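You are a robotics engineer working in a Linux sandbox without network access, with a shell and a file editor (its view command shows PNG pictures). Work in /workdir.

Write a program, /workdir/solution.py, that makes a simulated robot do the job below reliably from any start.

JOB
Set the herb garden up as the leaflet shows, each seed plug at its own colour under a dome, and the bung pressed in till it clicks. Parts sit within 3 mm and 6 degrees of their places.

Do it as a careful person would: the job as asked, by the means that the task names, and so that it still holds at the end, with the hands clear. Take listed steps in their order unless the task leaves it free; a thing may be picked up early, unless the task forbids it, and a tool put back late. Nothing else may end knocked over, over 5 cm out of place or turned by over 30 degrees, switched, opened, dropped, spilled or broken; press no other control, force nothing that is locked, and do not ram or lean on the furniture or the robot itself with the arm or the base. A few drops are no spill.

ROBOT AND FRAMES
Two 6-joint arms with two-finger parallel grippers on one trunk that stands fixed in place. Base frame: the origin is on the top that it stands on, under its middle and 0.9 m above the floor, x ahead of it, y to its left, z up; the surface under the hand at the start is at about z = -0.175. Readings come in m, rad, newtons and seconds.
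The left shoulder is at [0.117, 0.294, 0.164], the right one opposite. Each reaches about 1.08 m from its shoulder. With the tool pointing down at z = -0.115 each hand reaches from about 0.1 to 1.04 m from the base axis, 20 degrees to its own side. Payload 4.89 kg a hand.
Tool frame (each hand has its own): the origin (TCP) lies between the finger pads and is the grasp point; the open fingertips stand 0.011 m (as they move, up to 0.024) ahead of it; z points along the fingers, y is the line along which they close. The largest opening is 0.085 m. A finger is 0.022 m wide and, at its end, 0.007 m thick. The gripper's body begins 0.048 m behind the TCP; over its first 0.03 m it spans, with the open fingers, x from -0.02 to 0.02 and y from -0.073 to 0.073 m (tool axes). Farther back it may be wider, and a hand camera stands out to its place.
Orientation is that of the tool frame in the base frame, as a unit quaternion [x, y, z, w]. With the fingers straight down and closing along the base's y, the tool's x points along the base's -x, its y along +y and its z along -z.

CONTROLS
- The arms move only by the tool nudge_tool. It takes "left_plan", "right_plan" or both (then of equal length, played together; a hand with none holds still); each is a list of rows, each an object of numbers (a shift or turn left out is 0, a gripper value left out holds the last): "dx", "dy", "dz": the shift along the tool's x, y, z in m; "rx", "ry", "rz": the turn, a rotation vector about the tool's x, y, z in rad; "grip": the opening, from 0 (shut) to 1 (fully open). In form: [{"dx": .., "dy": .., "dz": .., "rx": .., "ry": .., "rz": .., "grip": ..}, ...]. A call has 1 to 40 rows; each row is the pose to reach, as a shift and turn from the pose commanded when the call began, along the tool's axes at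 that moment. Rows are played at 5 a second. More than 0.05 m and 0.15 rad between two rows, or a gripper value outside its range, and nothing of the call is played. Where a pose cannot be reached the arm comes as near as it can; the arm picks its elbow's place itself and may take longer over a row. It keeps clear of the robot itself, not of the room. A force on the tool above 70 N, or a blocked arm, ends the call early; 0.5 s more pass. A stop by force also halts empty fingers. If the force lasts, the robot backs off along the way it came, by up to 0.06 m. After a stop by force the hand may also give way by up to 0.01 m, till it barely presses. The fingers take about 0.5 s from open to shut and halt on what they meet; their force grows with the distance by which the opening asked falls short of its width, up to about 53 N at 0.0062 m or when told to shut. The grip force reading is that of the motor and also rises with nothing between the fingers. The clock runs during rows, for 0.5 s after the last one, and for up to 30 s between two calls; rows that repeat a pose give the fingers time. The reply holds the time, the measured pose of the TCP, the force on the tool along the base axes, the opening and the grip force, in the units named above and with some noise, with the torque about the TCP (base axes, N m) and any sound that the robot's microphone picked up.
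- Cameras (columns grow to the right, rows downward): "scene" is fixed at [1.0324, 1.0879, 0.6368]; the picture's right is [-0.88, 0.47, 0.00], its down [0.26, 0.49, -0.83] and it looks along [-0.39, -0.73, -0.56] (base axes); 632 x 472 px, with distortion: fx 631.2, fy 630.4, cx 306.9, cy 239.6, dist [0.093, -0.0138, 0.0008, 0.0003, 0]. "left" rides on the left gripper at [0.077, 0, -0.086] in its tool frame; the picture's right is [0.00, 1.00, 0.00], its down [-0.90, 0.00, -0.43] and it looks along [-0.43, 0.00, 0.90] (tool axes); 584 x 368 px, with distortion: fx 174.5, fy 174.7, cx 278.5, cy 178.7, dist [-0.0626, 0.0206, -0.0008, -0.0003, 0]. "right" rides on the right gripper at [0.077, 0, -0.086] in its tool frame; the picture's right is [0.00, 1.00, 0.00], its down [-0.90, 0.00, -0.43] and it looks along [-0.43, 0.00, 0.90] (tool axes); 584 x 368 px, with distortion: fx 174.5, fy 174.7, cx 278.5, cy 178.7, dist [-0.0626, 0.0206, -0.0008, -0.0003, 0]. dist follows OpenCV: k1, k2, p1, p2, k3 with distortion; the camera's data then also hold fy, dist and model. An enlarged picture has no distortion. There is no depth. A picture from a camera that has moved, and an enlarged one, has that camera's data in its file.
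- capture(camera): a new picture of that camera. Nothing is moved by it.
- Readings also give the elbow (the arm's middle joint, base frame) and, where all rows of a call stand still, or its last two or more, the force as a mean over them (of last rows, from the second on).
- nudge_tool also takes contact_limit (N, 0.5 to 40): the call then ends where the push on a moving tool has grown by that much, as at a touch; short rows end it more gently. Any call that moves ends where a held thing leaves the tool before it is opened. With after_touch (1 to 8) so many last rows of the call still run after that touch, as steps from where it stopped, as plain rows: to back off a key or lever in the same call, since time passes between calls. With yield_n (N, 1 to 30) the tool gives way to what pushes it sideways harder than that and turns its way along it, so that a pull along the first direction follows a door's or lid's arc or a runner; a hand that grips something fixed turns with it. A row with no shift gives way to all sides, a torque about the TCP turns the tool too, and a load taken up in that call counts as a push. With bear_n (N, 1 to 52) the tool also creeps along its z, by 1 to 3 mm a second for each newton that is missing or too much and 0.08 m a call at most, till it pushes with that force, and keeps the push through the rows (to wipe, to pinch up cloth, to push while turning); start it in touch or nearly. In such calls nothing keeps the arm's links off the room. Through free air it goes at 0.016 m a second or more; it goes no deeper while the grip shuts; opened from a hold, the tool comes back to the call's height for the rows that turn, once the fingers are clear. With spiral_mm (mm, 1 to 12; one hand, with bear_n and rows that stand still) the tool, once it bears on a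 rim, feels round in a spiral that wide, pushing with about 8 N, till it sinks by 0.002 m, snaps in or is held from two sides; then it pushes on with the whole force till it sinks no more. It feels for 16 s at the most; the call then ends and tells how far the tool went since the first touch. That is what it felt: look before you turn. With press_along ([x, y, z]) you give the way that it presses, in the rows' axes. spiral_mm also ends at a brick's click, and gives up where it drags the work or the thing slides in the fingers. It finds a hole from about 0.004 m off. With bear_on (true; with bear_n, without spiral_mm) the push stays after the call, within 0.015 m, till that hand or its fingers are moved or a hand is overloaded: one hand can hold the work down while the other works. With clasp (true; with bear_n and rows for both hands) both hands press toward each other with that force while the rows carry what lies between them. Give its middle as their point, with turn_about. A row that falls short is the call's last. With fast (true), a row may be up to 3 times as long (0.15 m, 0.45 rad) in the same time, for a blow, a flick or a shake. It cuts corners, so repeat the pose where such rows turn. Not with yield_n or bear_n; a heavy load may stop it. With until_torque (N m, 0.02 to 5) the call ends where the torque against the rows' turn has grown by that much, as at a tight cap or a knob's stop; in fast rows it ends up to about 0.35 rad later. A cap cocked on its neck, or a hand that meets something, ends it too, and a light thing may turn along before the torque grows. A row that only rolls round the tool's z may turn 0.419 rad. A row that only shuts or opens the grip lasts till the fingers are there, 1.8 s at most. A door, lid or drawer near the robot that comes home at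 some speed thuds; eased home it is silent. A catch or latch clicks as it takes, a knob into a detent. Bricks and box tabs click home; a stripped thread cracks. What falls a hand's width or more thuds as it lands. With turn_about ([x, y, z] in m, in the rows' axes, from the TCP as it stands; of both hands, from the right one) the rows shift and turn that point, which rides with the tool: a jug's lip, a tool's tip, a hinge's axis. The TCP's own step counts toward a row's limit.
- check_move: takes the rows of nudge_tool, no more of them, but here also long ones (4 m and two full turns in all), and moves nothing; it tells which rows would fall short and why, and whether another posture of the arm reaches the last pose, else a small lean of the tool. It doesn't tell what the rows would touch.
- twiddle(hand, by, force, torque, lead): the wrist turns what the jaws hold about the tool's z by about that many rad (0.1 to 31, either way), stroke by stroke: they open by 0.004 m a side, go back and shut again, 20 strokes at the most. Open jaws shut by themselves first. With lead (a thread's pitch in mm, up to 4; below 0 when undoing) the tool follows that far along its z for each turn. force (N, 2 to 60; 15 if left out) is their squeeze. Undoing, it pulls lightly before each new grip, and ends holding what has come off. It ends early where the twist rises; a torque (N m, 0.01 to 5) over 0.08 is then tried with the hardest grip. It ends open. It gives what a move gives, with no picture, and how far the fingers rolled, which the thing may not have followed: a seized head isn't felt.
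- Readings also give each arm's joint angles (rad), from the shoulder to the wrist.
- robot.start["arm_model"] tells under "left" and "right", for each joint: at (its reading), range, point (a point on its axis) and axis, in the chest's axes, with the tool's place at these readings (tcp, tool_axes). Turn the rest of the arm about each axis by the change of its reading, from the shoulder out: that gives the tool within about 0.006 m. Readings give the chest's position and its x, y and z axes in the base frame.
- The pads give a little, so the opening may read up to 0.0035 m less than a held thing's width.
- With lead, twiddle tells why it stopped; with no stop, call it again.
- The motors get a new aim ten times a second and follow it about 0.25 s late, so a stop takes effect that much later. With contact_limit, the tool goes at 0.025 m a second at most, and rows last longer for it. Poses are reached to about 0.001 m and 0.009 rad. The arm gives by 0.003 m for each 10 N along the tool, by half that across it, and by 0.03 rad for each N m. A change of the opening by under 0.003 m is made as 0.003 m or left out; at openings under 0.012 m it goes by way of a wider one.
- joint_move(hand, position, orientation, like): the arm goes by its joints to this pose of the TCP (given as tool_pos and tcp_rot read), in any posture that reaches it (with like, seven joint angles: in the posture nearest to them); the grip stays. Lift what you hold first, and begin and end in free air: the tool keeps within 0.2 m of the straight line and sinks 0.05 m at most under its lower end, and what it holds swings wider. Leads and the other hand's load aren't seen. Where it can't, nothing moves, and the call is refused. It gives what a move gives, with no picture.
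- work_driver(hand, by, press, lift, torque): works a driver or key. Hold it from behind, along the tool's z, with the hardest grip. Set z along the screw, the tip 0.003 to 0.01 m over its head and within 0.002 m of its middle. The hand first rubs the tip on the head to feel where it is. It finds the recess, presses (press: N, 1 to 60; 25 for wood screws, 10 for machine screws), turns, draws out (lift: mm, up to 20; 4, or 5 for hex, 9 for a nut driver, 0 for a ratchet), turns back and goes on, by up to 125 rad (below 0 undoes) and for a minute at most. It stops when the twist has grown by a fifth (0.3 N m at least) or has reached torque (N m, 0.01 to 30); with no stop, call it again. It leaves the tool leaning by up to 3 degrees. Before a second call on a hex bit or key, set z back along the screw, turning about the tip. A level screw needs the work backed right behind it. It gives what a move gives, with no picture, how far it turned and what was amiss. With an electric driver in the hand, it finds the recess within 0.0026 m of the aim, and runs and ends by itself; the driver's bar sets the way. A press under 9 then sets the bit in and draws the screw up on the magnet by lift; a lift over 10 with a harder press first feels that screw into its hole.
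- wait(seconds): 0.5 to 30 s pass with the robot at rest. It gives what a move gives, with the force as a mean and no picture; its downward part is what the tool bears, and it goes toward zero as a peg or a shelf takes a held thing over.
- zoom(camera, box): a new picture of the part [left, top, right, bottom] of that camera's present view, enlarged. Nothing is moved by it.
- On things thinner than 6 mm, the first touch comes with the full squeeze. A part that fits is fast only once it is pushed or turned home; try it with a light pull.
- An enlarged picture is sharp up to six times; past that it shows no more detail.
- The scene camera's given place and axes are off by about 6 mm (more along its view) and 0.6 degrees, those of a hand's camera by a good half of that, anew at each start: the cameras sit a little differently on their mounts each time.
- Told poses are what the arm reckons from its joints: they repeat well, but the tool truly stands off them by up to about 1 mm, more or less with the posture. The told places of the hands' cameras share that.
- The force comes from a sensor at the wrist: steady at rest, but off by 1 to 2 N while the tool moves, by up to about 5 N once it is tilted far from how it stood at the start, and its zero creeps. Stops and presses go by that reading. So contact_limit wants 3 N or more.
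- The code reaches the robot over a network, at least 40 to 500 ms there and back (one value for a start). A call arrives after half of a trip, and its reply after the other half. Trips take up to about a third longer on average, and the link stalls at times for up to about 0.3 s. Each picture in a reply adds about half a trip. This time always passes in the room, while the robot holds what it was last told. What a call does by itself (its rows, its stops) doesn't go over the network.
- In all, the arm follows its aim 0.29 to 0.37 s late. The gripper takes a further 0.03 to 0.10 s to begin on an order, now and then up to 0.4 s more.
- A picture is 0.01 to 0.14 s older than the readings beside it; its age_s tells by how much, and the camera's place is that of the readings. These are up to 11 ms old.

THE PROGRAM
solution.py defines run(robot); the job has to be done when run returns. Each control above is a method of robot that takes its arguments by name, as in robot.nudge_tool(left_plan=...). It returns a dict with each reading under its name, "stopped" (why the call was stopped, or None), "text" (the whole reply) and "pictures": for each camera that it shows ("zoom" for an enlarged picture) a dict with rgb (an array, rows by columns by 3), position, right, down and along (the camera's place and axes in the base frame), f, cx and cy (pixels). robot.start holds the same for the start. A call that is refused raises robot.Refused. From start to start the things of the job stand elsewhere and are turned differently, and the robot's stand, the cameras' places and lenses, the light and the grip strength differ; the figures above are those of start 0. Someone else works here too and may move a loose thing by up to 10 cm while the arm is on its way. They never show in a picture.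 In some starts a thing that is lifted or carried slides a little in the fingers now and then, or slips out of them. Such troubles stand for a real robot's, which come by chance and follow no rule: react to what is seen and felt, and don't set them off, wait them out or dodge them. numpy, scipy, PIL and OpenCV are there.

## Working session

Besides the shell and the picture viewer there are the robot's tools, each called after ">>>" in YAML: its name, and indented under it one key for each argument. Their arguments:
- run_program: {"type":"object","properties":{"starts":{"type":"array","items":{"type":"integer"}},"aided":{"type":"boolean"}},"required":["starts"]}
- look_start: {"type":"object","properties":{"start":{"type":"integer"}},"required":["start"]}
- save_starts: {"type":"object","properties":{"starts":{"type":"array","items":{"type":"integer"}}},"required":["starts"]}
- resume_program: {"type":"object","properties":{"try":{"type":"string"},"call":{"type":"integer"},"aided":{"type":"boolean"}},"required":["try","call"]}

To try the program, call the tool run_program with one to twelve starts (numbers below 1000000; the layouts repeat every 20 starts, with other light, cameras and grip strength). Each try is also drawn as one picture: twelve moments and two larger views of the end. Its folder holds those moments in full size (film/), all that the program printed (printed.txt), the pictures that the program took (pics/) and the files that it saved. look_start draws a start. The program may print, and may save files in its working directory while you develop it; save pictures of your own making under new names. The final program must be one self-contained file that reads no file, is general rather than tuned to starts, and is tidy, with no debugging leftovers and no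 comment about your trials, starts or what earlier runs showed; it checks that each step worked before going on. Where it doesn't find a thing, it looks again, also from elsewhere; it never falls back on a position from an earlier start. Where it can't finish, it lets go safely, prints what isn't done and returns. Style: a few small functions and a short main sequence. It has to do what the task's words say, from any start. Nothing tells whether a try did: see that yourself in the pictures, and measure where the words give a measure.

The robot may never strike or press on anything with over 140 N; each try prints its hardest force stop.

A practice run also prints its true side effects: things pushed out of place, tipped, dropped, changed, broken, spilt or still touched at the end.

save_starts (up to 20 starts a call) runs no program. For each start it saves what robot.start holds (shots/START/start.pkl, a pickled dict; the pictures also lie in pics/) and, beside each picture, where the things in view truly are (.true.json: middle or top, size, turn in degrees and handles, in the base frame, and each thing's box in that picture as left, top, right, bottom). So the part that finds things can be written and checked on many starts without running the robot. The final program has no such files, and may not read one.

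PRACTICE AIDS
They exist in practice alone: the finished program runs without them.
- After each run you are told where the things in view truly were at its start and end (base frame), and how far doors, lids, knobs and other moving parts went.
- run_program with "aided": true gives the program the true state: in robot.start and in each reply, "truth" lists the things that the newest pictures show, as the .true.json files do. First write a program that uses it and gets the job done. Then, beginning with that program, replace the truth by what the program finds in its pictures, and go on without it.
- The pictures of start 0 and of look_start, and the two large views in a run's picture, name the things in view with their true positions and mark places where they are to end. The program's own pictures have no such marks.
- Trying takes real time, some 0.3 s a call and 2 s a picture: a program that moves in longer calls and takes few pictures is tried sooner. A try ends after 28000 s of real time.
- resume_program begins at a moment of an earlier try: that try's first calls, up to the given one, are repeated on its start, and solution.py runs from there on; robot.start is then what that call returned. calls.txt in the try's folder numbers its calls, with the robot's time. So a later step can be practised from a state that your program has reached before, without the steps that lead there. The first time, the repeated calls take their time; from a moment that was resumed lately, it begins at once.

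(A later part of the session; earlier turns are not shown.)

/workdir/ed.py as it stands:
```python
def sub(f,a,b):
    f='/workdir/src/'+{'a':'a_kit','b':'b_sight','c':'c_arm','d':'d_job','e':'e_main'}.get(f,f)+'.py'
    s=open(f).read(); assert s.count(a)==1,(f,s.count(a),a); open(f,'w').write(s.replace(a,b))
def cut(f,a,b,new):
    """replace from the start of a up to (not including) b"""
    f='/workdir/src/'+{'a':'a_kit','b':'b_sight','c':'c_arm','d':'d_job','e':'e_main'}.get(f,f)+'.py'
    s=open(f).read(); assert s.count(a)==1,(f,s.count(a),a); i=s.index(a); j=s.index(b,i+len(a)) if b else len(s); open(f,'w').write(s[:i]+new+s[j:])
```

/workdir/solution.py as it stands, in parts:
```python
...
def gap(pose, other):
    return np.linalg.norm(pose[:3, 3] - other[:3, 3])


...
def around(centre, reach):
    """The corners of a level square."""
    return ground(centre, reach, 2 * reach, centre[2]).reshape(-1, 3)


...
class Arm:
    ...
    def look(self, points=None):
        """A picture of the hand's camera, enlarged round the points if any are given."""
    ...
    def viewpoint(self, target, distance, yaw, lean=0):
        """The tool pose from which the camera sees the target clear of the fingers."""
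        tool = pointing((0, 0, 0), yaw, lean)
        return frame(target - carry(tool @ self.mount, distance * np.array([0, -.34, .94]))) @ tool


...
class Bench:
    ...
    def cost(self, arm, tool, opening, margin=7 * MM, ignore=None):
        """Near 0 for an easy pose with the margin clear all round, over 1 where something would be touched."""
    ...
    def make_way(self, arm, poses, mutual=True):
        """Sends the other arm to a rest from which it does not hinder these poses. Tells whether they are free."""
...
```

```bash
cd /workdir && cat src/e_main.py
```

```text
# ---------------------------------------------------------------- grasps

# where the fingertips go on an upright part (y, z), its width there, and the opening that grips it
GRASPS = {'pump': (0, 19, 32, 27), 'deck': (-29, 9, 12, 5), 'cup': (0, 34, 36, 30.5), 'dome': (0, 5, 44, 39),
          'bung': (0, 13, 22, 13), 'post': (0, 100, 16, 9), 'lamp': (0, 5, 30, 21),
          **{seed: (0, 42, 17, 12.5) for seed in SEEDS}}
# the same for one that has toppled (z, width, opening)
WAISTS = {'pump': (18, 32, 27), 'cup': (31.5, 44, 38), 'dome': (10, 44, 39), 'bung': (13, 22, 15), 'post': (112, 16, 9),
          **{seed: (33, 24.5, 18.5) for seed in SEEDS}}
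LEANS = (-.8, -.55, 0, .55, .8, 1.05)
HOVER = 25 * MM
TAMPED = ('post', 'lamp')   # square parts, which may stick part of the way in
TAPERED = ('cup', *SEEDS)   # parts that centre themselves once they are nearly in


@dataclass
class Grasp:
    """The tool's frame in the part's, the part's width and the opening that grips it."""
    tool: np.ndarray
    width: float
    shut: float
    cost: float
    seats: bool     # whether the part can be put in its place when held so

    @property
    def open(self):
        return self.width + 9 * MM

    def is_made(self, opening):
        return max(self.shut + 1.2 * MM, self.width - 5.5 * MM) < opening < self.width + 3 * MM


@dataclass(eq=False)
class Place:
    """Where a part belongs: its offset from its host, and how far it slides in (mm)."""
    kind: str
    host: 'Place'
    offset: tuple
    depth: float
    thing: Thing = None

    def poses(self):
        """The poses in which the part sits right."""
        seat = self.host.thing.pose @ frame(np.array(self.offset) * MM)
        count = SHAPES[self.kind].turns or 24
        return [seat @ spin(2 * PI * k / count) for k in range(count)]

    def nearest(self, pose):
        """The right pose that is least turned from this one."""
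        seat = min(self.poses(), key=lambda seat: skew(seat, pose))
        return seat if SHAPES[self.kind].turns else seat @ spin(turn_of(inverse(seat) @ pose)[2])


@dataclass
class Plan:
    """A way to pick a thing up. With a rest, the tool pose for that, the thing is first put down the right way up."""
    cost: float
    arm: Arm
    thing: Thing
    grasp: Grasp
    rest: np.ndarray = None

    @property
    def tool(self):
        return self.thing.pose @ self.grasp.tool


def upright_grasps(thing):
    """Grasps from above the part's top. Steeply leant ones only serve to draw a round part out of a tight corner."""
    y, z, width, shut = np.array(GRASPS[thing.kind]) * MM
    count = {0: 24, 1: 2, 4: 4}[thing.shape.turns]
    for lean, turn in product((0, .17, -.17, .35, -.35, .55, -.55, .8, -.8), range(count)):
        tool = pointing((0, y, z + (4 + 11 * min(abs(lean), .35)) * MM), PI / 2 + 2 * PI * turn / count, lean)
        yield Grasp(tool @ frame((0, 0, 4 * MM - finger_reach(width))), width, shut, abs(lean) + thing.tilt / 2,
                    abs(lean) < .4 or thing.shape.turns > 0)


def waist_grasps(thing):
    """Grasps across a toppled part, with the fingers closing along a level line."""
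    z, width, shut = np.array(WAISTS[thing.kind]) * MM
    waist, axis = carry(thing.pose, z * UP), thing.pose[:3, 2]
    room = waist[2] - thing.points()[:, 2].min() - 2 * MM
    for turn, lean in product(np.arange(0, 2 * PI, PI if abs(axis[2]) < .97 else PI / 6), LEANS):
        beyond = min((room - 11 * MM * abs(np.sin(lean))) / np.cos(lean), 7 * MM)
        tool = pointing(waist, np.arctan2(axis[1], axis[0]) + turn, lean) @ frame((0, 0, beyond - finger_reach(width)))
        yield Grasp(inverse(thing.pose) @ tool, width, shut, .6, thing.kind == 'post')


def end_grasps(thing):
    """Grasps on both ends of a part that lies too close to something to be taken by its waist."""
    length, axis = 2 * thing.shape.middle[2], thing.pose[:3, 2]
    for turn, lean in product((PI / 2, -PI / 2), (0, .3, -.3)):
        tips = pointing(thing.middle, np.arctan2(axis[1], axis[0]) + turn, lean)
        tool = tips @ frame((0, 0, 5 * MM - finger_reach(length)))
        yield Grasp(inverse(thing.pose) @ tool, length, length - 6 * MM, .8, False)


def grasps(thing):
    if thing.tilt < .8:
        yield from upright_grasps(thing)
    if thing.tilt > .3 and thing.kind in WAISTS:
        yield from waist_grasps(thing)
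    if abs(thing.tilt - PI / 2) < .35 and not thing.shape.turns:
        yield from end_grasps(thing)


def overlook(tool, height):
    """A pose above and beside the tool's, leant but little, from which the camera sees past the fingers."""
    ahead = np.interp(lean_of(tool), (.35, .8), (.025, .11))
    place = tool[:3, 3] + carry(spin(heading(tool)), (ahead, .02, height))
    return pointing(place, heading(tool), np.clip(lean_of(tool), -.35, .35))


def pick_height(bench, thing, tool):
    return max(bench.level + .1, thing.points()[:, 2].max() + .045) + .024 - tool[2, 3]


def way_cost(bench, arm, tool, height, grasp, ignore=None):
    """The cost of going down to a pose with the fingers just open, and of looking at it from above."""
    if tool[2, 2] > -.45:
        return 9
    poses = [tool, raised(tool, height / 3), raised(tool, height * 2 / 3), overlook(tool, height)]
    costs = [bench.cost(arm, pose, grasp.open, ignore=ignore) for pose in poses]
    return max(costs) if max(costs[2:]) < 1 else 9


def pick_cost(bench, plan):
    return way_cost(bench, plan.arm, plan.tool, pick_height(bench, plan.thing, plan.tool), plan.grasp, plan.thing)


def best_seat(bench, arm, place, hold, grasp):
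    """The cost and tool pose of the easiest way to seat a part that is held so."""
    return min(((way_cost(bench, arm, tool, place.depth * MM + 2 * HOVER, grasp, place.host.thing), tool)
                for tool in (seat @ inverse(hold) for seat in place.poses())), key=lambda way: way[0])


def retake_cost(bench, arm, part, opening, ignore):
    """The cost of taking a part again: from above, or, if it lies, leaning over its top so as to stand it up."""
    yaw, lean = np.arctan2(part.pose[1, 2], part.pose[0, 2]), .8 * (part.tilt > .8)
    return min(bench.cost(arm, pointing(part.middle + .02 * UP, yaw + turn, lean * side), opening, .02, ignore)
               for turn, side in ((0, 1), (PI, -1)))


def best_rest(bench, plan):
    """The cost and tool pose of the best way to put a toppled part down: upright, or else at least lying free."""
    thing, arm, lean = plan.thing, plan.arm, lean_of(plan.tool)
    axis = (spin(-heading(plan.tool)) @ thing.pose)[:3, 2]
    leans = {tilt: lean + wrap(tilt - np.arctan2(axis[0], axis[2])) for tilt in (0, PI / 2, -PI / 2)}
    if abs(axis[1]) > .7:
        leans = {PI / 2: 0}
    ways = [(9, None)]
    for tilt in [tilt for tilt in leans if LEANS[0] - .05 < leans[tilt] < LEANS[-1] + .05]:
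        for spot, yaw in product(bench.free_spots(thing), np.arange(8) * PI / 4):
            tool = pointing((0, 0, 0), yaw, leans[tilt])
            part = Thing(thing.kind, tool @ inverse(plan.grasp.tool))
            tool[:3, 3] = spot - (*part.middle[:2], part.points()[:, 2].min())
            cost = way_cost(bench, arm, tool, .09, plan.grasp, thing) + .1 * gap(tool, plan.tool)
            part.pose = tool @ inverse(plan.grasp.tool)
            cost += .8 * bool(tilt) + min(retake_cost(bench, arm, part, plan.grasp.open, thing), 1 if tilt else .4)
            ways.append((cost + .3 * abs(tool[1, 3] - arm.base[1]), tool))
    return min(ways, key=lambda way: way[0])


def best_plan(bench, things, place, failed):
    """The arm, thing and grasp that serve best both to pick the part and to put it down again, if there are any."""
    plans = [Plan(0, arm, thing, grasp) for thing in things for arm in bench.arms for grasp in grasps(thing)]
    for plan in plans:
        plan.cost = (bench.cost(plan.arm, plan.tool, plan.grasp.open, ignore=plan.thing) + plan.grasp.cost
                     + .3 * abs(plan.tool[1, 3] - plan.arm.base[1]) + 2 * max(.55 - plan.thing.score, 0)
                     + sum(.9 * np.exp(-3 * np.linalg.norm((plan.tool - tool)[:3] * (1, 1, 1, 50))) for tool in failed))
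    best, endings = Plan(6, None, None, None), {}
    for plan in sorted(plans, key=lambda plan: plan.cost):
        if plan.cost + .03 > best.cost:
            break
        way = plan.arm, plan.thing, *plan.grasp.tool[0 if plan.thing.shape.turns else 2:].round(3).flat
        if way not in endings:      # it is the same for all turns about a round part's axis
            endings[way] = ((best_seat(bench, plan.arm, place, inverse(plan.grasp.tool), plan.grasp)[0], None)
                            if plan.grasp.seats else best_rest(bench, plan))
        cost, plan.rest = endings[way]
        plan.cost += max(pick_cost(bench, plan) - .06, 0) + max(cost - .06, 0)
        best = min(best, plan, key=lambda plan: plan.cost)
    return best if best.arm else None


# ---------------------------------------------------------------- picking and placing

def inspect(bench, arm, thing):
    """Measures the thing and notes its neighbours. If it has gone or may have toppled, looks for it and says so."""
    last, centre, upright = copy(thing), thing.middle, thing.tilt < .3
    view = arm.look(np.vstack([thing.points(), around(centre, .07)]))
    bench.loose.remove(thing)
    fit(thing, [view.plain()], (8, 4, 2, 1, .6), LOOSE if upright else LYING, bench.built)
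    bench.scan(view, SMALL, centre, .11)
    rivals = [other.score for other in bench.loose if other.kind != thing.kind and other.overlaps(thing)]
    if thing.score < (.42 if upright else .3) or judge(thing, [view], bench.built) < max(rivals, default=0):
        bench.scan(arm.look(), [thing.kind], centre, .25)
        if not any(other.kind == thing.kind and np.linalg.norm(other.middle - centre) < .15 for other in bench.loose):
            bench.miss(last)
        return False
    bench.loose = [other for other in bench.loose if not other.overlaps(thing)]
    if thing.sought or thing.kind == 'dome' or thing.score > .6:
        bench.loose.append(thing)
        return True
    thing.sought = True
    if not bench.seek(thing):
        bench.loose.append(thing)
    return False


def pick(bench, plan):
    """Carries out the plan if the thing is where it was expected. Tells whether the hand holds it."""
    arm, thing, grasp = plan.arm, plan.thing, plan.grasp
    aimed, expected, height = plan.tool, pick_cost(bench, plan), pick_height(bench, thing, plan.tool)
    if not bench.travel(arm, overlook(aimed, height), grasp.open) or not inspect(bench, arm, thing):
        return False
    if gap(plan.tool, aimed) > 12 * MM or pick_cost(bench, plan) > max(expected + .2, .5):
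        return False
    above, outlook = raised(plan.tool, height), arm.pose
    if arm.move(above) and gap(arm.pose, above) < 3 * MM:
        arm.settle(raised(above, -30 * MM))
        if not arm.feel(plan.tool, 4, 4 * MM) or gap(arm.pose, plan.tool) < 2.5 * MM:
            arm.grip(grasp.shut)
            if grasp.is_made(arm.opening) and not arm.overloaded:
                bench.take(thing)
                arm.held, arm.grasp, arm.origin, arm.hold = thing, grasp, arm.pose, inverse(arm.pose) @ thing.pose
                arm.hold[1, 3] = inverse(grasp.tool)[1, 3]
                return True
            arm.grip(grasp.open)
            bench.miss(thing)
        arm.move(above)
    arm.move(outlook)
    return False


def let_go(arm):
    """Opens the fingers and draws the hand up clear of the part."""
    part, arm.held, tool = arm.held, None, arm.pose
    part.pose = tool @ arm.hold
    arm.grip(arm.grasp.open)
    height = part.points()[:, 2].max() + .07 - tool[2, 3]
    arm.follow(between(tool, raised(tool, height), .015) + [raised(tool, height)])
    arm.move(overlook(tool, height))
    return part


def put_down(bench, arm, rest):
    """Sets the held part down by touch: at the rest, or where it is if the way there is barred."""
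    bench.travel(arm, raised(rest, .03))
    foot = Thing(arm.held.kind, arm.pose @ arm.hold).points()[:, 2].min()
    arm.feel(raised(arm.pose, bench.level - .01 - foot), 4)
    return let_go(arm)


def fetch(bench, place):
    """Picks a part for the place, standing it up first if need be, and returns the arm that holds it."""
    failed = []
    for _ in range(16):
        things = bench.candidates(place.kind)
        if not things:
            raise Stuck(f'no {place.kind} was found')
        astray = [thing for thing in things if bench.is_on_garden(thing)]
        plan = best_plan(bench, astray or things, place, failed)
        if plan is None:
            for thing in astray or things:
                bench.miss(thing)
        elif not pick(bench, plan):
            failed.append(plan.tool)
        elif plan.rest is None:
            return plan.arm
        else:
            bench.seek(put_down(bench, plan.arm, plan.rest))
    raise Stuck(f'the {place.kind} could not be picked up')


def measure_hold(arm, view):
    """Measures the held part, which may have slid or tipped in the fingers. The best of several searches counts."""
    pads, expected = arm.pose @ frame((0, 0, .015)), arm.pose @ arm.hold
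    tips, widths = (0,), [(2,), (4, 2), (8, 4, 2)]
    if arm.held.shape.turns:
        tips, widths = (0, -.07, .07, -.14, .14, -.21, .21), widths[:2]
    fits = [fit(Thing(arm.held.kind, pads @ frame(turn=(0, tip, 0)) @ inverse(pads) @ expected), [view.plain()],
                (*coarse, 1, .6, .4), IN_HAND, pivot=pads) for tip, coarse in product(tips, widths)]
    best = max(fits, key=lambda part: part.score - skew(expected, part.pose) / 2)
    if best.score > .3:
        arm.hold = inverse(arm.pose) @ best.pose
    arm.held.pose, arm.held.score = arm.pose @ arm.hold, best.score


def measure(bench, arm, place, tool):
    """Measures the held part and its place. Returns the tool pose that seats it, and whether the garden was seen."""
    part, host = arm.held, place.host.thing
    mouth = raised(place.nearest(tool @ arm.hold), place.depth * MM)[:3, 3]
    view = arm.look(np.vstack([carry(arm.pose @ arm.hold, part.shape.rims[:, :3]), around(mouth, .045)]))
    measure_hold(arm, view)
    seen = bench.track(view, [part])
    if seen and host.kind in ('cup', 'post'):
        lean = .02 * (host.kind == 'post')
        others = [thing for thing in bench.built + [part] if thing is not host]
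        again = fit(Thing(host.kind, host.pose), [view], (2, 1, .6), (MM, MM, 0, lean, lean, .01, 0, 0), others)
        host.pose = again.pose if again.score > .3 else host.pose
    return place.nearest(tool @ arm.hold) @ inverse(arm.hold), seen


def press_home(bench, arm, place):
    """Presses the bung till it clicks. A new grip, a quarter turn round, sets straight one that has gone askew."""
    home = raised(place.nearest(arm.pose @ inverse(arm.grasp.tool)), 2 * MM)
    along, *turned = (home @ spin(turn) @ arm.grasp.tool for turn in (0, PI / 2, -PI / 2))
    across = min(turned, key=lambda tool: bench.cost(arm, tool, arm.grasp.open, ignore=place.host.thing))
    arm.clicked = False
    arm.press()
    for tool in (across, along, across):
        if arm.clicked:
            return
        part, arm.held = arm.held, None
        arm.grip(arm.grasp.open)
        arm.settle(tool)
        arm.held, arm.hold = part, inverse(arm.grasp.tool)
        arm.grip(arm.grasp.shut)
        arm.press()
    if not arm.clicked:
        let_go(arm)
        raise Stuck('the bung would not click')


def ease_in(bench, arm, place, tool):
    """Lowers the part by touch, feeling round for the mouth if it lands on the rim. Tells whether it went in."""
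    def is_within(height):
        return arm.pose[2, 3] < tool[2, 3] + height * MM

    above, below = raised(tool, (place.depth + 4) * MM), raised(tool, -8 * MM)
    if arm.feel(above, 8, 5 * MM):
        return False
    arm.settle(above)
    if not arm.feel(below, 5):
        return False
    if place.kind == 'bung':
        press_home(bench, arm, place)
        return True
    enough = 11 if place.kind in TAMPED else 5 if place.kind in TAPERED else 2.5
    if not is_within(2.5):
        arm.feel(below, 15 if place.kind in TAMPED else 10, MM)
    if not is_within(enough):
        arm.wiggle()
    return is_within(enough)


def approach(bench, arm, hover):
    """Carries the held part over its place. Below the garden's top it goes by touch, as the garden may have moved."""
    top = max(thing.points()[:, 2].max() for thing in bench.built)
    foot = Thing(arm.held.kind, hover @ arm.hold).points()[:, 2].min()
    return (bench.travel(arm, raised(hover, max(top + .015 - foot, 0)))
            and not arm.feel(hover, 6, 4 * MM) and arm.move(hover))


def seat(bench, arm, place):
    """Carries the held part to its place and puts it in. Tells whether that worked."""
    height = place.depth * MM + HOVER
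    if place.kind == 'bung' and gap(arm.pose @ arm.hold, place.poses()[0]) < 7 * MM:
        press_home(bench, arm, place)   # drawing it out of its hole again would lift the deck
        return True
    for attempt in range(3):
        if attempt:
            bench.regard()
        cost, tool = best_seat(bench, arm, place, arm.hold, arm.grasp)
        if cost > 6 or not approach(bench, arm, raised(tool, height)):
            continue
        for _ in range(3):
            aimed, (tool, seen) = tool, measure(bench, arm, place, tool)
            if gap(tool, aimed) < 2.5 * MM and skew(tool, aimed) < .03:
                break
            arm.move(raised(tool, height))
        if attempt and arm.held.score < .3:
            break
        if attempt or (seen and arm.held.score > .3):
            if ease_in(bench, arm, place, tool):
                return True
            arm.move(raised(tool, height))
    return False


def tamp(bench, arm, place):
    """Presses a part home with the shut fingers."""
    top = carry(place.poses()[0], (SHAPES[place.kind].rims[:, 2].max() + finger_reach(0)) * UP)
    turn = min(np.arange(-2, 3) * PI / 4,
               key=lambda turn: bench.cost(arm, pointing(top, heading(arm.pose) + turn), 0) + abs(turn) / 10)
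    tool = pointing(top, heading(arm.pose) + turn)
    if bench.travel(arm, raised(tool, .035), 0):
        arm.feel(raised(tool, -8 * MM), 18, 3 * MM)
        arm.move(raised(tool, .035))
        arm.move(overlook(tool, .05), .04)


def sits_right(bench, views, place, part):
    """Whether the pictures show the part in its place."""
    for view in views:
        bench.track(view, [part])
    views = [view.plain() for view in views]
    part.pose = right = place.poses()[0]
    fit(part, views, (5, 2.5, 1, .6), PLACED, bench.built)
    error = inverse(right) @ part.pose
    if (part.score < (.27 if part.kind == 'lamp' else .4) or abs(error[2, 3]) > 3 * MM
            or gap(right, part.pose) > 6 * MM or skew(right, part.pose) > .1):
        return False
    part.pose = frame((*error[:2, 3] @ right[:2, :2].T, 0)) @ right
    fit(part, views, (1.5, 1, .6), SEATED, bench.built)
    if part.kind == 'deck':
        bench.shift(part.pose @ inverse(right))
    return True


def sits_right_from_two_sides(bench, place, part):
    bench.built.append(part)
    views = bench.stereo(part.middle, .18 + part.shape.span, part.shape.span + .04)
    bench.built.remove(part)
    return bool(views) and sits_right(bench, views, place, part)


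def finish(bench, arm, place):
    """Lets go of a part that has gone in and checks it. Tells whether it sits right; if not, it is looked for."""
    part = let_go(arm)
    if part.kind in TAMPED:
        tamp(bench, arm, place)
    view = arm.look(np.vstack([part.points(), around(part.middle, .05)]))
    clicked = part.kind == 'bung' and arm.clicked
    if sits_right(bench, [view], place, part) or clicked or sits_right_from_two_sides(bench, place, part):
        place.thing = part
        bench.built.append(part)
        return True
    bench.seek(part)
    return False


def mend(bench, place):
    """Makes sure that a part is still in its place, and puts it back if it is not."""
    bench.built.remove(place.thing)
    if sits_right_from_two_sides(bench, place, place.thing):
        bench.built.append(place.thing)
    else:
        bench.seek(place.thing)
        assemble(bench, place)


def assemble(bench, place):
    """Fetches a part, seats it and checks it. One that falls or sits badly is looked for and taken again."""
    for attempt in range(6):
        if attempt and place.kind == 'lamp':
            mend(bench, place.host)
        try:
            arm = fetch(bench, place)
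            if not seat(bench, arm, place):
                bench.seek(put_down(bench, arm, arm.origin))
            elif finish(bench, arm, place):
                return
        except Slipped as slip:
            any(map(bench.seek, slip.args))
    raise Stuck(f'the {place.kind} does not sit right')


def colours_of(view, deck):
    """The seed colour that is marked beside each hole."""
    hues = [np.angle(np.mean(np.exp(1j * np.radians(view.sample(view.hsv[..., 0], carry(
        deck.pose, [((x + k) * MM, y * MM, 6 * MM) for k in range(-10, 11, 2)]))[0])))) for x, y in MARKS]
    return max(permutations(SEEDS), key=lambda seeds: sum(np.cos(hue - np.radians(COLOURS[seed][0]))
                                                          for hue, seed in zip(hues, seeds)))


def steps(bench):
    """The places in the leaflet's order."""
    tank = Place('tank', None, (0, 0, 0), 0, bench.survey())
    yield Place('pump', tank, (*CRADLE, 12), 10)
    bench.regard()
    yield (deck := Place('deck', tank, (0, 0, 62), 8))
    seeds = colours_of(bench.regard(), deck.thing)
    cups = [Place('cup', deck, (*hole, -24), 30) for hole in HOLES]
    yield from cups
    for cup, seed in zip(cups, seeds):
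        yield Place(seed, cup, (0, 0, 3), 39)
    for cup in cups:
        yield Place('dome', cup, (0, 0, 32.5), 26)
    yield Place('bung', deck, (*BUNG_HOLE, 0), 6)
    yield (post := Place('post', tank, (*SOCKET, 45), 25))
    yield Place('lamp', post, (0, 0, 125), 20)


def park(bench):
    """Sets down whatever is still held and takes both hands away."""
    for arm in bench.arms:
        if arm.held:
            with suppress(Slipped):
                put_down(bench, arm, arm.origin)
    bench.withdraw()


def run(robot):
    bench = Bench(robot)
    try:
        for place in steps(bench):
            assemble(bench, place)
    except (Stuck, robot.Refused) as reason:
        left = Counter(KIT) - Counter(thing.kind for thing in bench.built)
        print(f'Stopped: {reason}. Not done:', ', '.join(f'{count} x {kind}' for kind, count in left.items()))
    park(bench)
```

```bash
cd /workdir && cat src/c_arm.py; echo ------; cat r15.py; echo ------; cat r16.py; echo -----; cat r14.py; echo ----; cat fake.py
```

```text
# ---------------------------------------------------------------- arms

DOWN = np.diag([-1., 1, -1, 1])
WIDEST = .0852
GIVE = np.array([.15, .15, .3]) * MM     # of a hand that points down, for each newton


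def pointing(place, yaw, lean=0):
    """A tool frame that points down, leant about the line along which the fingers close."""
    return frame(place, (0, 0, yaw)) @ frame(turn=(0, lean, 0)) @ DOWN


def heading(pose):
    return np.arctan2(-pose[0, 1], pose[1, 1])


def lean_of(pose):
    return np.arctan2(pose[2, 0], -pose[2, 2])


def between(start, end, step, angle=.13):
    """Poses along the straight way from start (left out) to end."""
    change = inverse(start) @ end
    turn = turn_of(change)
    count = int(max(np.linalg.norm(change[:3, 3]) / step, np.linalg.norm(turn) / angle)) + 1
    return [start @ frame(change[:3, 3] * k / count, turn * k / count) for k in range(1, count + 1)]


def row(change):
    return dict(zip(('dx', 'dy', 'dz', 'rx', 'ry', 'rz'), np.r_[change[:3, 3], turn_of(change)].tolist()))


def gripper_balls(opening):
    """Balls (x, y, z, radius) that cover the gripper and its camera, in the tool frame."""
    half, tip = opening / MM / 2, finger_reach(opening) / MM
    finger = [(half, tip), (half + 7, tip), (half + 13, tip - 7), (half + 13, tip - 18), (half + 13, tip - 29),
              (half + 13, tip - 40), (half + 22, tip - 43), (half + 31, tip - 47)]
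    balls = [(x, side * y, z, 0) for x in (-11, 0, 11) for side in (-1, 1) for y, z in finger]
    balls += [(0, side * y, z, 20) for side in (-1, 1) for y, z in ((half + 14, tip - 62), (50, -70), (50, -92))]
    balls += [(0, 0, -70, 22), (0, 0, -115, 42), (-40, 0, -110, 28), (55, 0, -108, 30), (82, 0, -104, 32)]
    return np.array(balls) * MM


class Arm:
    """One arm. Both share the dictionary of newest readings."""

    def __init__(self, robot, name, readings):
        self.robot, self.name, self.readings = robot, name, readings
        self.side = 1 if name == 'left' else -1
        self.base = np.add(robot.start['chest position'], robot.start['arm_model'][name]['point'][0])
        self.correction, self.cast = np.zeros(6), np.ones(3)
        self.lens = View(robot.start['pictures'][name], self.pose, self.opening, np.zeros(6), self.cast)
        self.mount = inverse(self.pose) @ self.lens.told
        self.rests = []                 # poses out of the other arm's way, each with its balls
        self.held = self.hold = None    # the thing in the fingers and its frame in the tool's
        self.grasp = self.origin = None
        self.clicked = False

    @property
    def pose(self):
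        result = frame(self.readings[self.name + '_tool_pos'])
        result[:3, :3] = Rotation.from_quat(self.readings[self.name + '_tcp_rot']).as_matrix()
        return result

    @property
    def opening(self):
        return self.readings[self.name + '_opening']

    @property
    def force(self):
        return np.array(self.readings[self.name + '_wrist_force'])

    @property
    def overloaded(self):
        """Whether too great a force stopped the last move."""
        return 'passed its limit' in (self.readings['stopped'] or '')

    def balls(self, tool, opening):
        """Balls that cover the arm with the tool at this pose, and the wrist's roll; None out of reach."""
        wrist = tool[:3, 3] - .242 * tool[:3, 2]
        span = wrist - self.base
        if np.hypot(*span[:2]) < .25:
            return None
        swing = np.arctan2(span[1], span[0]) + self.side * np.arcsin(.1333 / np.hypot(*span[:2]))
        out = np.array([np.cos(swing), np.sin(swing), 0])
        inward = self.side * np.cross(out, UP)
        link = self.side * np.cross(inward, tool[:3, 2])
        link /= np.linalg.norm(link)
        knuckle = wrist - .1 * link
        reach = complex((knuckle - self.base) @ out, knuckle[2] - self.base[2])
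        roll = np.arctan2(link @ tool[:3, 1], -link @ tool[:3, 0])
        if not .2 < abs(reach) < .8 or abs(roll) > 2.9:
            return None
        rise = np.angle(reach) + np.arccos((abs(reach) ** 2 + .425 ** 2 - .392 ** 2) / (2 * .425 * abs(reach)))
        elbow = self.base + .425 * (np.cos(rise) * out + np.sin(rise) * UP)
        limbs = [(wrist, tool[:3, 3] - .15 * tool[:3, 2], .05), (knuckle + .015 * inward, wrist, .058),
                 (knuckle - .15 * inward, knuckle, .058), (elbow, knuckle - .127 * inward, .058),
                 (self.base + .138 * inward, elbow + .138 * inward, .072), (self.base, self.base + .14 * inward, .075)]
        hand = gripper_balls(opening)
        return np.vstack([np.c_[carry(tool, hand[:, :3]), hand[:, 3]]]
                         + [np.c_[np.linspace(a, b, 6), np.full(6, r)] for a, b, r in limbs]), roll

    def sweep(self, start, end):
        """Poses along an arc round the arm's base, with the wrist rolling within its range."""
        def polar(pose):
            place = complex(*(pose[:2, 3] - self.base[:2]))
            swing = np.angle(place) + self.side * np.arcsin(min(.1333 / abs(place), 1))
            return np.r_[np.angle(place), abs(place), pose[2, 3], swing + wrap(heading(pose) - swing),
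                         turn_of(spin(-heading(pose)) @ pose @ DOWN)]
        a, b = polar(start), polar(end)
        change = abs(b - a)
        count = int(max((change[0] * max(a[1], b[1]) + change[1] + change[2]) / .04, change[3:].sum() / .135)) + 1
        return [frame((self.base[0] + r * np.cos(az), self.base[1] + r * np.sin(az), z), (0, 0, yaw))
                @ frame(turn=tilt) @ DOWN for az, r, z, yaw, *tilt in np.linspace(a, b, count + 1)[1:]]

    def nudge(self, rows, **options):
        before = self.pose
        reply = self.robot.nudge_tool(**{self.name + '_plan': rows}, **options)
        self.readings.update(reply)
        self.clicked |= any(sound in reply.get('heard', '') for sound in ('snap', 'click'))
        if self.held and not self.grasp.is_made(self.opening):
            kind, self.held = self.held.kind, None
            raise Slipped(Thing(kind, self.pose @ self.hold), Thing(kind, before @ self.hold))
        return reply

    def follow(self, poses, opening=None, **options):
        """Plays the poses and tells whether it got through them."""
        size = 38 if options else 20
        for first in range(0, len(poses), size):
            part = between(self.pose, poses[first], .045, .145) + poses[first + 1:first + size]
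            rows = [row(inverse(self.pose) @ pose) for pose in part]
            if opening is not None:
                rows[0]['grip'] = float(np.clip(opening / WIDEST, 0, 1))
            if self.nudge(rows, **options)['stopped'] or gap(self.pose, part[-1]) > 15 * MM:
                return False
        return True

    def move(self, goal, opening=None):
        return self.follow(between(self.pose, goal, .03) + [goal] * 2, opening)

    def settle(self, goal):
        """Moves to the goal and takes out what is left of the error."""
        for _ in range(3):
            if not self.move(goal) or (gap(self.pose, goal) < .3 * MM and skew(self.pose, goal) < .004):
                break

    def feel(self, goal, force, step=2 * MM):
        """Goes slowly to the goal and tells whether it met something on the way."""
        return not self.follow(between(self.pose, goal, step), contact_limit=force)

    def grip(self, opening):
        self.nudge([{'grip': float(np.clip(opening / WIDEST, 0, 1))}] * 2)

    def wiggle(self):
        """Feels round for the mouth of the hole on whose rim the held part stands."""
        self.nudge([{}] * 2, bear_n=10, spiral_mm=3, press_along=(-self.pose[2, :3]).tolist())

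    def press(self):
        """Presses down ever harder until there is a click, and keeps the tool from wandering under the load."""
        spot, zero = self.pose[:3, 3], self.force

        def push(newtons):
            shift = GIVE * (self.force - zero - newtons * UP) + (spot - self.pose[:3, 3]) * (1, 1, 0)
            self.nudge([row(frame(shift @ self.pose[:3, :3]))] * 2)

        for newtons in range(7, 57, 7):
            if not self.clicked:
                push(newtons)
        push(0)
        push(0)

    def look(self, points=None):
        """A picture of the hand's camera, enlarged round the points if any are given."""
        if points is None:
            picture = self.robot.capture(camera=self.name)['pictures'][self.name]
        else:
            self.lens.told = self.pose @ self.mount
            size, pixels = self.lens.size, np.clip(self.lens.project(points), 0, self.lens.size)
            half = size * np.clip(((np.ptp(pixels, axis=0) + 12) / size).max(), 1 / 6, 1) / 2
            middle = np.clip((pixels.min(0) + pixels.max(0)) / 2, half, size - half)
            box = np.rint(np.r_[middle - half, middle + half]).astype(int).tolist()
            picture = self.robot.zoom(camera=self.name, box=box)['pictures']['zoom']
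        return View(picture, self.pose, self.opening, self.correction, self.cast)

    def look_round(self, pose):
        """Pictures in three directions from about this pose."""
        for yaw in (0, -1.4, 1.4):
            self.move(pose @ spin(yaw))
            yield self.look()

    def viewpoint(self, target, distance, yaw, lean=0):
        """The tool pose from which the camera sees the target clear of the fingers."""
        tool = pointing((0, 0, 0), yaw, lean)
        return frame(target - carry(tool @ self.mount, distance * np.array([0, -.34, .94]))) @ tool
------
from fake import *
M=Log('049_start8751'); e=M.L['events'][3]
def setup(e=e,k=26):
    b=bench_of(M,e,11)
    b.scenery.append(Thing('lee',b.scenery[0].pose@inverse(SLOPE)))
    def put(a,p): a.readings[a.name+'_tool_pos']=p[:3,3].tolist(); a.readings[a.name+'_tcp_rot']=Rotation.from_matrix(p[:3,:3]).as_quat().tolist()
    def follow(a,poses,opening=None,**k): put(a,poses[-1]); return True
    Arm.follow=follow; Arm.look=lambda a,p=None:(a.name,(a.pose[:3,3]*1000).round(),round(heading(a.pose),1),round(lean_of(a.pose),2))
    for a in b.arms: put(a,a.rests[2][0]); a.readings[a.name+'_opening']=.04; a.readings['stopped']=None
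    v=M.V[k]; put(b.arms[v['hand']=='right'],v['tool']); return b
T=np.array([.088,.29,.022])
b=setup(); print([(M.V[k]['hand'],(M.V[k]['tool'][:3,3]*1000).round(),round(heading(M.V[k]['tool']),1)) for k in(25,26)])
t0=time.process_time(); print('close',b.stereo(np.array([.0918,.2952,.017]),.205,.05),time.process_time()-t0)
t0=time.process_time(); print('station',setup().visit(np.array([.047,.274,0]),.38,.16),time.process_time()-t0)
b.spots=[carry(b.built[0].pose@spin(k*PI/12),(.2,0,0)) for k in(2,8)]
p=Thing('pump',frame((.088,.29,0)),.7,True); b.loose.append(p)
place=Place('pump',Place('tank',None,(0,0,0),0,b.built[0]),(*CRADLE,12),10); failed=[]
for _ in range(4):
    pl=best_plan(b,[p],place,failed)
    if not pl: print('no plan'); break
    ok=b.travel(pl.arm,overlook(pl.tool,pick_height(b,p,pl.tool)))
    print('%.2f'%pl.cost,pl.arm.name,round(heading(pl.tool),2),round(lean_of(pl.tool),2),None if pl.rest is None else pl.rest[:3,3].round(3),ok); failed.append(pl.tool)
    if ok and pl.rest is not None:
        pl.arm.follow([pl.tool]); print('  to rest',b.travel(pl.arm,raised(pl.rest,.03)))
vs=[M.view(i) for i in range(6)]
for k in range(24):
    s=carry(b.built[0].pose@spin(k*PI/12),(.2,0,0)); print((s[:2]*1000).round(),'%.1f'%patchiness(vs,s),'%.0f'%(1000*min(o.distance(s+.02*UP) for o in b.things if o is not p)),end='; ')
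------
exec(open('r15.py').read().split("T=np.array")[0])
b=setup(); a=b.arms[0]
for yaw in(-.5,-1.,-1.5):
    g=a.viewpoint(np.array([.0918,.2952,.017]),.205,yaw,.35); print('goal',(g[:3,3]*1000).round(),yaw)
    for h in(.15,.24,.35):
        ends=[raised(p,max(h-p[2,3],0)) for p in(a.pose,g)]
        print('  ',h,' '.join('%.1f'%b.cost(a,p,.04) for p in ends[:1]+a.sweep(*ends)))
print('to rests',[setup().travel(*(lambda b:(b.arms[0],b.arms[0].rests[k][0]))(setup())) for k in range(len(a.rests))])
for k in range(len(a.rests)):
    b=setup(); print(k,b.travel(b.arms[0],b.arms[0].rests[k][0]),' '.join('%.1f'%b.cost(a,p,.04) for p in setup().way_out(setup().arms[0],a.rests[k][0])))
b=setup(k=25); print('from 25',b.stereo(np.array([.0918,.2952,.017]),.205,.05))
print([(v['hand'][0]) for v in M.V[24:70]])
-----
from r11 import *
from fake import *
def f(t): return '%s (%.0f %.0f %.0f) y%.0f t%.1f %.2f'%(t.kind,*(t.pose[:3,3]*1000),yaw_of(t.pose),np.degrees(t.tilt),t.score)
e=L.L['events'][4]; b=bench_of(L,e,11)
b.loose=[Thing('lamp',frame((.314,.419,.004),(0,0,np.radians(-94))),.7)]
def leaning(post):
    top = frame(carry(post.pose, 2 * post.shape.middle))
    return [Thing('post', top @ frame(turn=(*turn, 0)) @ inverse(top) @ post.pose) for turn in product((-.1, 0, .1), repeat=2)]
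for ks in [(86,87),(91,92),(104,105),(153,154),(155,156)]:
    vs=[old(ks[0],'left'),old(ks[1],'right')]; vs=[v.without(b.built+b.loose) for v in vs]
    t0=time.time(); P=find('post',vs,.004,3,(.268,.305),.16)
    Q=[fit(t,vs,(8,5,3,1.5,1,.6),FALLEN,b.built) for p in P for t in leaning(p)]
    for t in Q: t.score=all_round(t,vs,b.built+b.loose)
    Q.sort(key=lambda t:-t.score)
    print(ks,*[f(t) for t in P],'=>',*[f(t) for t in Q[:2]],'%.0fs'%(time.time()-t0))
M=Log('049_start8751'); e=M.L['events'][3]; b=bench_of(M,e,11); print([a.base for a in b.arms])
for d in(.205,.29,.38):
    for lean in(0,.35,-.35,.7,-.7):
        print(d,lean,[(a.name[0],float(y)) for a in b.arms for y in np.arange(-3,3.1,.5) if b.cost(a,a.viewpoint(np.array([.088,.29,.022]),d,y,lean),.04,.02)<.6])
----
from dv import *
class Fake:
    Refused=Exception
    def __init__(s,start): s.start=pickle.load(open(f'/workdir/shots/{start%20}/start.pkl','rb'))
def bench_of(L,e,start):
    b=Bench(Fake(start)); b.level=e['level']; b.built=[Thing(k,p.copy(),.7) for k,p in e['built']]; b.loose=[Thing(k,p.copy(),.7) for k,p in e['loose']]
    b.scenery=[Thing('leaflet',f['pose'],f['score']) for f in L.fits if f['kind']=='leaflet' and f['who']=='survey']
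    for arm in b.arms:
        rests=[frame(arm.base*(1,1,0),(0,0,arm.side*sw))@pointing((.44,0,b.level+.4),0) for sw in(-.2,0,.3,.6,.9)]
        rests=[p for p in rests if b.cost(arm,p,.085,.025)<.5] or rests[:1]
        arm.rests=[(p,arm.balls(p,.085)[0]) for p in rests]
    return b
def parse(t):
    d={}
    for l in t.split('\n'):
        k,_,v=l.partition(': ')
        try: d[k]=eval(v)
        except Exception: pass
    return d
```

```bash
cd /workdir && python3 - <<'EOF'
from ed import sub, cut
sub('d', '''    def travel(self, arm, goal, opening=None):
        """Up, across above everything on the way, and down to the goal. Tells whether the hand got there."""
        start = arm.pose
        load''', '''    def crossing(self, arm, start, goal):
        """The lowest way from above the start to above the goal that passes over everything, if there is one."""
        load''')
sub('d', '''        poses = next(routes, None)
        if poses is None or not self.make_way(arm, poses + [goal]):
            return False
        if gap(arm.pose, start) > .02:
            return self.travel(arm, goal, opening)
''', '''        return next(routes, None)

    def travel(self, arm, goal, opening=None, detour=True):
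        """Up, across and down to the goal, by way of a rest if need be. Tells whether the hand got there."""
        start = arm.pose
        poses = self.crossing(arm, start, goal)
        if poses is None and detour:
            for rest, _ in sorted(arm.rests, key=lambda rest: gap(rest[0], goal)):
                if self.crossing(arm, rest, goal) and self.travel(arm, rest, detour=False):
                    return self.travel(arm, goal, opening, False)
        if poses is None or not self.make_way(arm, poses + [goal]):
            return False
        if gap(arm.pose, start) > .02:
            return self.travel(arm, goal, opening, detour)
''')
sub('d', '''        ways = [(arm, arm.viewpoint(target, distance, yaw, lean))
                for arm in self.arms if not arm.held for yaw in np.arange(-3, 3.1, .5)]
        for arm, pose in sorted(ways, key=effort)[:3]:
            if self.cost(arm, pose, arm.opening, .02) < .6 and self.travel(arm, pose):
                return arm.look(around(target, reach))
        return None
''', '''        for slant in (lean, lean + .35, lean - .35):
            ways = [(arm, arm.viewpoint(target, distance, yaw, slant))
                    for arm in self.arms if not arm.held for yaw in np.arange(-3, 3.1, .5)]
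            for arm, pose in sorted(ways, key=effort)[:3]:
                if self.cost(arm, pose, arm.opening, .02) < .6 and self.travel(arm, pose):
                    return arm.look(around(target, reach))
        return None
''')
EOF
cat build.sh; cat dv.py | head -30; cp solution.py /tmp/keep.py; ./build.sh; cp final_044.py solution.py; time python3 r15.py
```

```text
#!/bin/bash
# build.sh [dev-file...] : sol.py = clean program, solution.py = sol.py + dev hooks
cd /workdir; cat src/[a-e]_*.py > sol.py; cat sol.py "$@" > solution.py
import numpy as np, cv2, pickle, json, time
from sol import *
from mont import mont
def tool_of(d,h):
    T=np.eye(4); T[:3,:3]=Rotation.from_quat(d[h+'_tcp_rot']).as_matrix(); T[:3,3]=d[h+'_tool_pos']; return T
def mkview(pic,tool,op,cal=None,cast=None):
    v=View(pic,tool,op,np.zeros(6) if cal is None else cal,np.ones(3) if cast is None else cast); v.rgb=pic['rgb']; return v
def draw(v,things,sc=1,others=(),mask=True,lab=True):
    im=np.ascontiguousarray(v.rgb[...,::-1])
    if mask:
        c,_=cv2.findContours(v.clear.astype(np.uint8),cv2.RETR_LIST,cv2.CHAIN_APPROX_NONE); im=cv2.drawContours(im.copy(),c,-1,(255,255,0),1)
    im=cv2.resize(im,None,fx=sc,fy=sc,interpolation=cv2.INTER_CUBIC)
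    for t in things:
        P=v.edges(t,[o for o in others if o is not t])[0]; U=v.project(P)
        for u in U:
            if abs(u).max()<3000: cv2.circle(im,(int(((u[0]+.5)*sc-.5)*16),int(((u[1]+.5)*sc-.5)*16)),12,(255,0,255),-1,cv2.LINE_AA,4)
        u=v.project(t.pose[:3,3])*sc
        if lab and abs(u).max()<3000: cv2.putText(im,'%s %.2f'%(t.kind[:4],t.score),(int(u[0])+8,int(u[1])),0,0.4,(0,255,255),1,cv2.LINE_AA)
    return im
NAMES={'herb garden tank':'tank','little water pump':'pump','planting deck':'deck','black net cup':'cup','clear sprouting dome':'dome','basil seed plug':'green','dill seed plug':'yellow','thyme seed plug':'red','chive seed plug':'purple','mint seed plug':'blue'}
def truth_things(T):
    out=[]
    for t in T:
        k=NAMES.get(t['name'])
        if k:
            p=frame([*t['centre'][:2],t['foot_top_z'][0]],(0,0,np.radians(t['yaw'])))
            if k=='tank': p=p@frame((0,-.017,0))
            out.append(Thing(k,p))
    return out
def yaw_of(p): return np.degrees(np.arctan2(p[1,0],p[0,0]))
[('left', array([216., 150., 205.]), np.float64(-0.5)), ('left', array([ 94., 192., 237.]), np.float64(0.5))]
close [('left', array([174., 250., 108.]), np.float64(-0.5), np.float64(0.35)), ('left', array([ 74., 268., 144.]), np.float64(1.0), np.float64(-0.7))] 14.639370729
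station ('left', array([184., 274., 260.]), np.float64(-0.0), np.float64(0.35)) 0.9553445249999992
0.89 left -0.26 0.8 [0.412 0.206 0.041] True
  to rest True
0.92 left -1.57 0.8 [0.412 0.206 0.041] True
  to rest True
1.00 left -0.79 0.8 [0.412 0.206 0.041] True
  to rest True
1.25 left -1.31 0.8 [0.412 0.206 0.041] True
  to rest True
[450. 117.] 10.1 47; [430. 165.] 13.6 67; [398. 206.] 11.3 58; [356. 238.] 16.9 47; [308. 257.] 27.2 48; [256. 264.] 15.1 34; [205. 257.] 12.3 69; [156. 236.] 8.6 99; [115. 204.] 8.5 107; [ 84. 163.] 7.1 77; [ 64. 114.] 10.9 58; [58. 63.] 25.1 67; [65. 11.] 26.2 74; [ 85. -37.] 22.2 67; [117. -78.] 5.5 58; [ 159. -110.] 29.6 44; [ 207. -130.] 19.9 5; [ 259. -136.] 38.5 21; [ 310. -129.] 61.5 10; [ 359. -109.] 19.0 -2; [400. -77.] 38.0 20; [431. -35.] 12.5 54; [451.  13.] 8.4 46; [458.  65.] 9.5 40; 
real	0m28.133s
user	0m27.923s
sys	0m0.278s
```

```bash
cd /workdir && grep -n "def find\|def find_fallen\|def all_round\|def patchiness\|def judge\|^FALLEN\|^LOOSE\|^LYING" -A0 src/b_sight.py; sed -n '/^def find(/,/^def table_height/p' src/b_sight.py | head -150; sed -n '/^class Thing/,$p' src/a_kit.py
```

```text
7:LOOSE = np.array([20 * MM, 20 * MM, 3 * MM, 0, 0, .2, .02, 0])
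8:LYING = np.array([20 * MM, 20 * MM, .7 * MM, 0, 0, .2, .02, 0])
9:FALLEN = np.array([20 * MM, 20 * MM, 20 * MM, .3, .3, .3, 0, 0])
--
180:def judge(thing, views, others=(), doubt=.15):
--
190:def all_round(thing, views, others):
--
285:def patchiness(views, spot):
--
331:def find(kind, views, level, count, centre=(.45, 0), reach=.8):
--
357:def find_leaflet(views, level):
--
387:def find_fallen(kind, view, centre, reach, count):
def find(kind, views, level, count, centre=(.45, 0), reach=.8):
    """Candidates for things of one kind that stand on the level, the likeliest first."""
    shape = SHAPES[kind]
    step = np.clip(shape.radius / 24, 2 * MM, 9 * MM)
    points, tangents = shape.rims[:, :3], shape.rims[:, 3:6]
    heights = np.round(points[:, 2] / (2 * step)) * 2 * step
    usable = (abs(tangents[:, 2]) < .1) & (shape.distance(points + 2 * MM * UP) > .5 * MM)
    yaws = np.arange(0, 2 * PI / shape.turns, 1.3 * step / shape.radius) if shape.turns else [0]
    grid = ground(centre, reach, step, level)
    scores = np.zeros((len(yaws), *grid.shape[:2]), np.float32)
    for height, colour in set(zip(heights[usable], shape.rims[usable, 6])):
        group = usable & (heights == height) & (shape.rims[:, 6] == colour)
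        field = edge_map(views, grid + (0, 0, points[group, 2].mean()), int(colour))
        for score, yaw in zip(scores, yaws):
            score += correlate(field, carry(spin(yaw), points[group]) / step, carry(spin(yaw), tangents[group]))
    scores /= usable.sum()
    likely = scores.max(0) > .1
    scores[:, likely] *= crowned(shape, views, grid[likely])
    found = [Thing(kind, frame(grid[row, column], (0, 0, yaws[turn])))
             for turn, row, column in peaks(scores, (min(len(yaws), 15), 7, 7), count)]
    for thing in found:
        fit(thing, views, max(shape.radius / MM, 20) / np.array([6, 12, 24, 48, 80]), STANDING)
        thing.score *= crowned(shape, views, thing.pose[:3, 3])
    return sorted(found, key=lambda thing: -thing.score)


def find_leaflet(views, level):
    """The leaflet in a list, if it is seen. As it slopes, its whole outline is tried at every place and turn."""
    shape, grid = SHAPES['leaflet'], ground((.5, 0), .6, .02, level)
    rim, soft = shape.rims[shape.rims[:, 2] == 0][::4], [view.blurred() for view in views]
    centred = frame(-carry(SLOPE, shape.middle) * (1, 1, 0)) @ SLOPE
    turns = [spin(yaw) @ centred for yaw in np.arange(60) * PI / 30]

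    def support(turn):
        points, tangents = grid[:, :, None] + carry(turn, rim[:, :3]), rim[:, 3:6] @ turn[:3, :3].T
        total, seen = np.sum([view.evidence(view.project(points), view.normals(points, tangents), shape.colours[0])
                              for view in soft], axis=(0, -1))
        return total / (seen + len(rim))

    found = [fit(Thing('leaflet', frame(grid[row, column]) @ turns[turn]), views, (30, 20, 15, 10, 6, 4), STANDING)
             for turn, row, column in peaks(np.array([support(turn) for turn in turns]), 5, 12)]
    scores = {thing: all_round(thing, views, ()) for thing in found}
    return [thing for thing in sorted(found, key=scores.get) if scores[thing] > .45][-1:]


def tumbles(kind, step):
    """The ways in which a part may lie after a fall."""
    shape = SHAPES[kind]
    angle = 3 * max(step, 1.7 * MM) / shape.span
    tilts = {'post': (PI / 2, 1.3, 1, 0), 'deck': (0,), 'lamp': (0, PI)}
    for tilt in tilts.get(kind, np.linspace(0, PI, int(PI / angle) + 1)):
        count = int(2 * PI / angle * (1 if shape.turns else np.sin(tilt))) + 1
        for yaw in np.arange(count) * 2 * PI / count:
            yield spin(yaw) @ frame(turn=(0, tilt, 0)) @ frame(-shape.middle)


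def find_fallen(kind, view, centre, reach, count):
    """Rough candidates for a part that lies in any way on the level of the centre."""
    shape, eye = SHAPES[kind], view.pose[:3, 3]
    step = 3 * MM if shape.turns else np.clip(reach / 70, 1.2 * MM, 2.2 * MM)
    middle = centre + min(shape.radius, .015) * UP
    grid = ground(middle, reach + shape.span, step, middle[2])
    fields = {colour: edge_map([view], grid, colour) for colour in set(shape.colours)}

    def flat(points):
        return eye + (points - eye) * (middle[2] - eye[2]) / (points[..., 2:] - eye[2])

    def laid(turn, point):
        """The part turned so, resting on the level, with its middle on the line of sight to the point."""
        height = centre[2] - Thing(kind, turn).points()[:, 2].min()
        return Thing(kind, frame(eye + (point - eye) * (height - eye[2]) / (point[2] - eye[2])) @ turn)

    turns, scores = list(tumbles(kind, step)), []
    for turn in turns:
        points, tangents, colours, weights = view.telling(laid(turn, middle))
        offsets, tangents = (flat(points) - middle) / step, flat(points + 1e-4 * tangents) - flat(points)
        scores.append(sum(correlate(field, *(rows[colours == colour] for rows in (offsets, tangents, weights)))
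                          for colour, field in fields.items()) / (weights.sum() + .4))
    scores = np.array(scores) * (np.linalg.norm(grid - middle, axis=2) < reach * 1.2)
    axes, found = np.array(turns)[:, :3, 0 if shape.turns == 1 else 2], []
    while len(found) < count and scores.max() > .1:
        turn, row, column = np.unravel_index(scores.argmax(), scores.shape)
        found.append(laid(turns[turn], grid[row, column]))
        alike = axes @ axes[turn] > (.8 if reach < .1 else -2)
        scores[alike, max(row - 5, 0):row + 6, max(column - 5, 0):column + 6] = 0
    return found
class Thing:
    kind: str
    pose: np.ndarray
    score: float = 0
    sought: bool = False    # whether it has been searched for with its tilt left free

    @property
    def shape(self):
        return SHAPES[self.kind]

    @property
    def middle(self):
        return carry(self.pose, self.shape.middle)

    @property
    def tilt(self):
        return np.arccos(np.clip(self.pose[2, 2], -1, 1))

    @property
    def is_distinct(self):
        """Whether it was seen clearly enough to count. Straight edges of any kind are easily taken for a post."""
        return self.score > (.5 if self.kind == 'post' else .33)

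    def points(self):
        return carry(self.pose, self.shape.rims[:, :3])

    def distance(self, points):
        return self.shape.distance(carry(inverse(self.pose), points))

    def hides(self, points, sight, spread):
        """Which of the rising lines of sight from these points pass through the thing or close by it."""
        heights = self.points()[:, 2]
        enter, leave = (np.clip((z - points[:, 2:]) / np.maximum(sight[:, 2:], .05), MM, .3)
                        for z in (heights.min(), heights.max()))
        steps = enter + (leave - enter) * np.linspace(0, 1, 24) ** 2
        return (self.distance(points[:, None] + sight[:, None] * steps[..., None]) < spread * steps - .15 * MM).any(1)

    def overlaps(self, other):
        """Whether this thing's axis runs into the other."""
        axis = carry(self.pose, np.linspace(.1, .9, 7)[:, None] * UP * self.shape.rims[:, 2].max())
        return other.distance(axis).min() < 2 * MM
```

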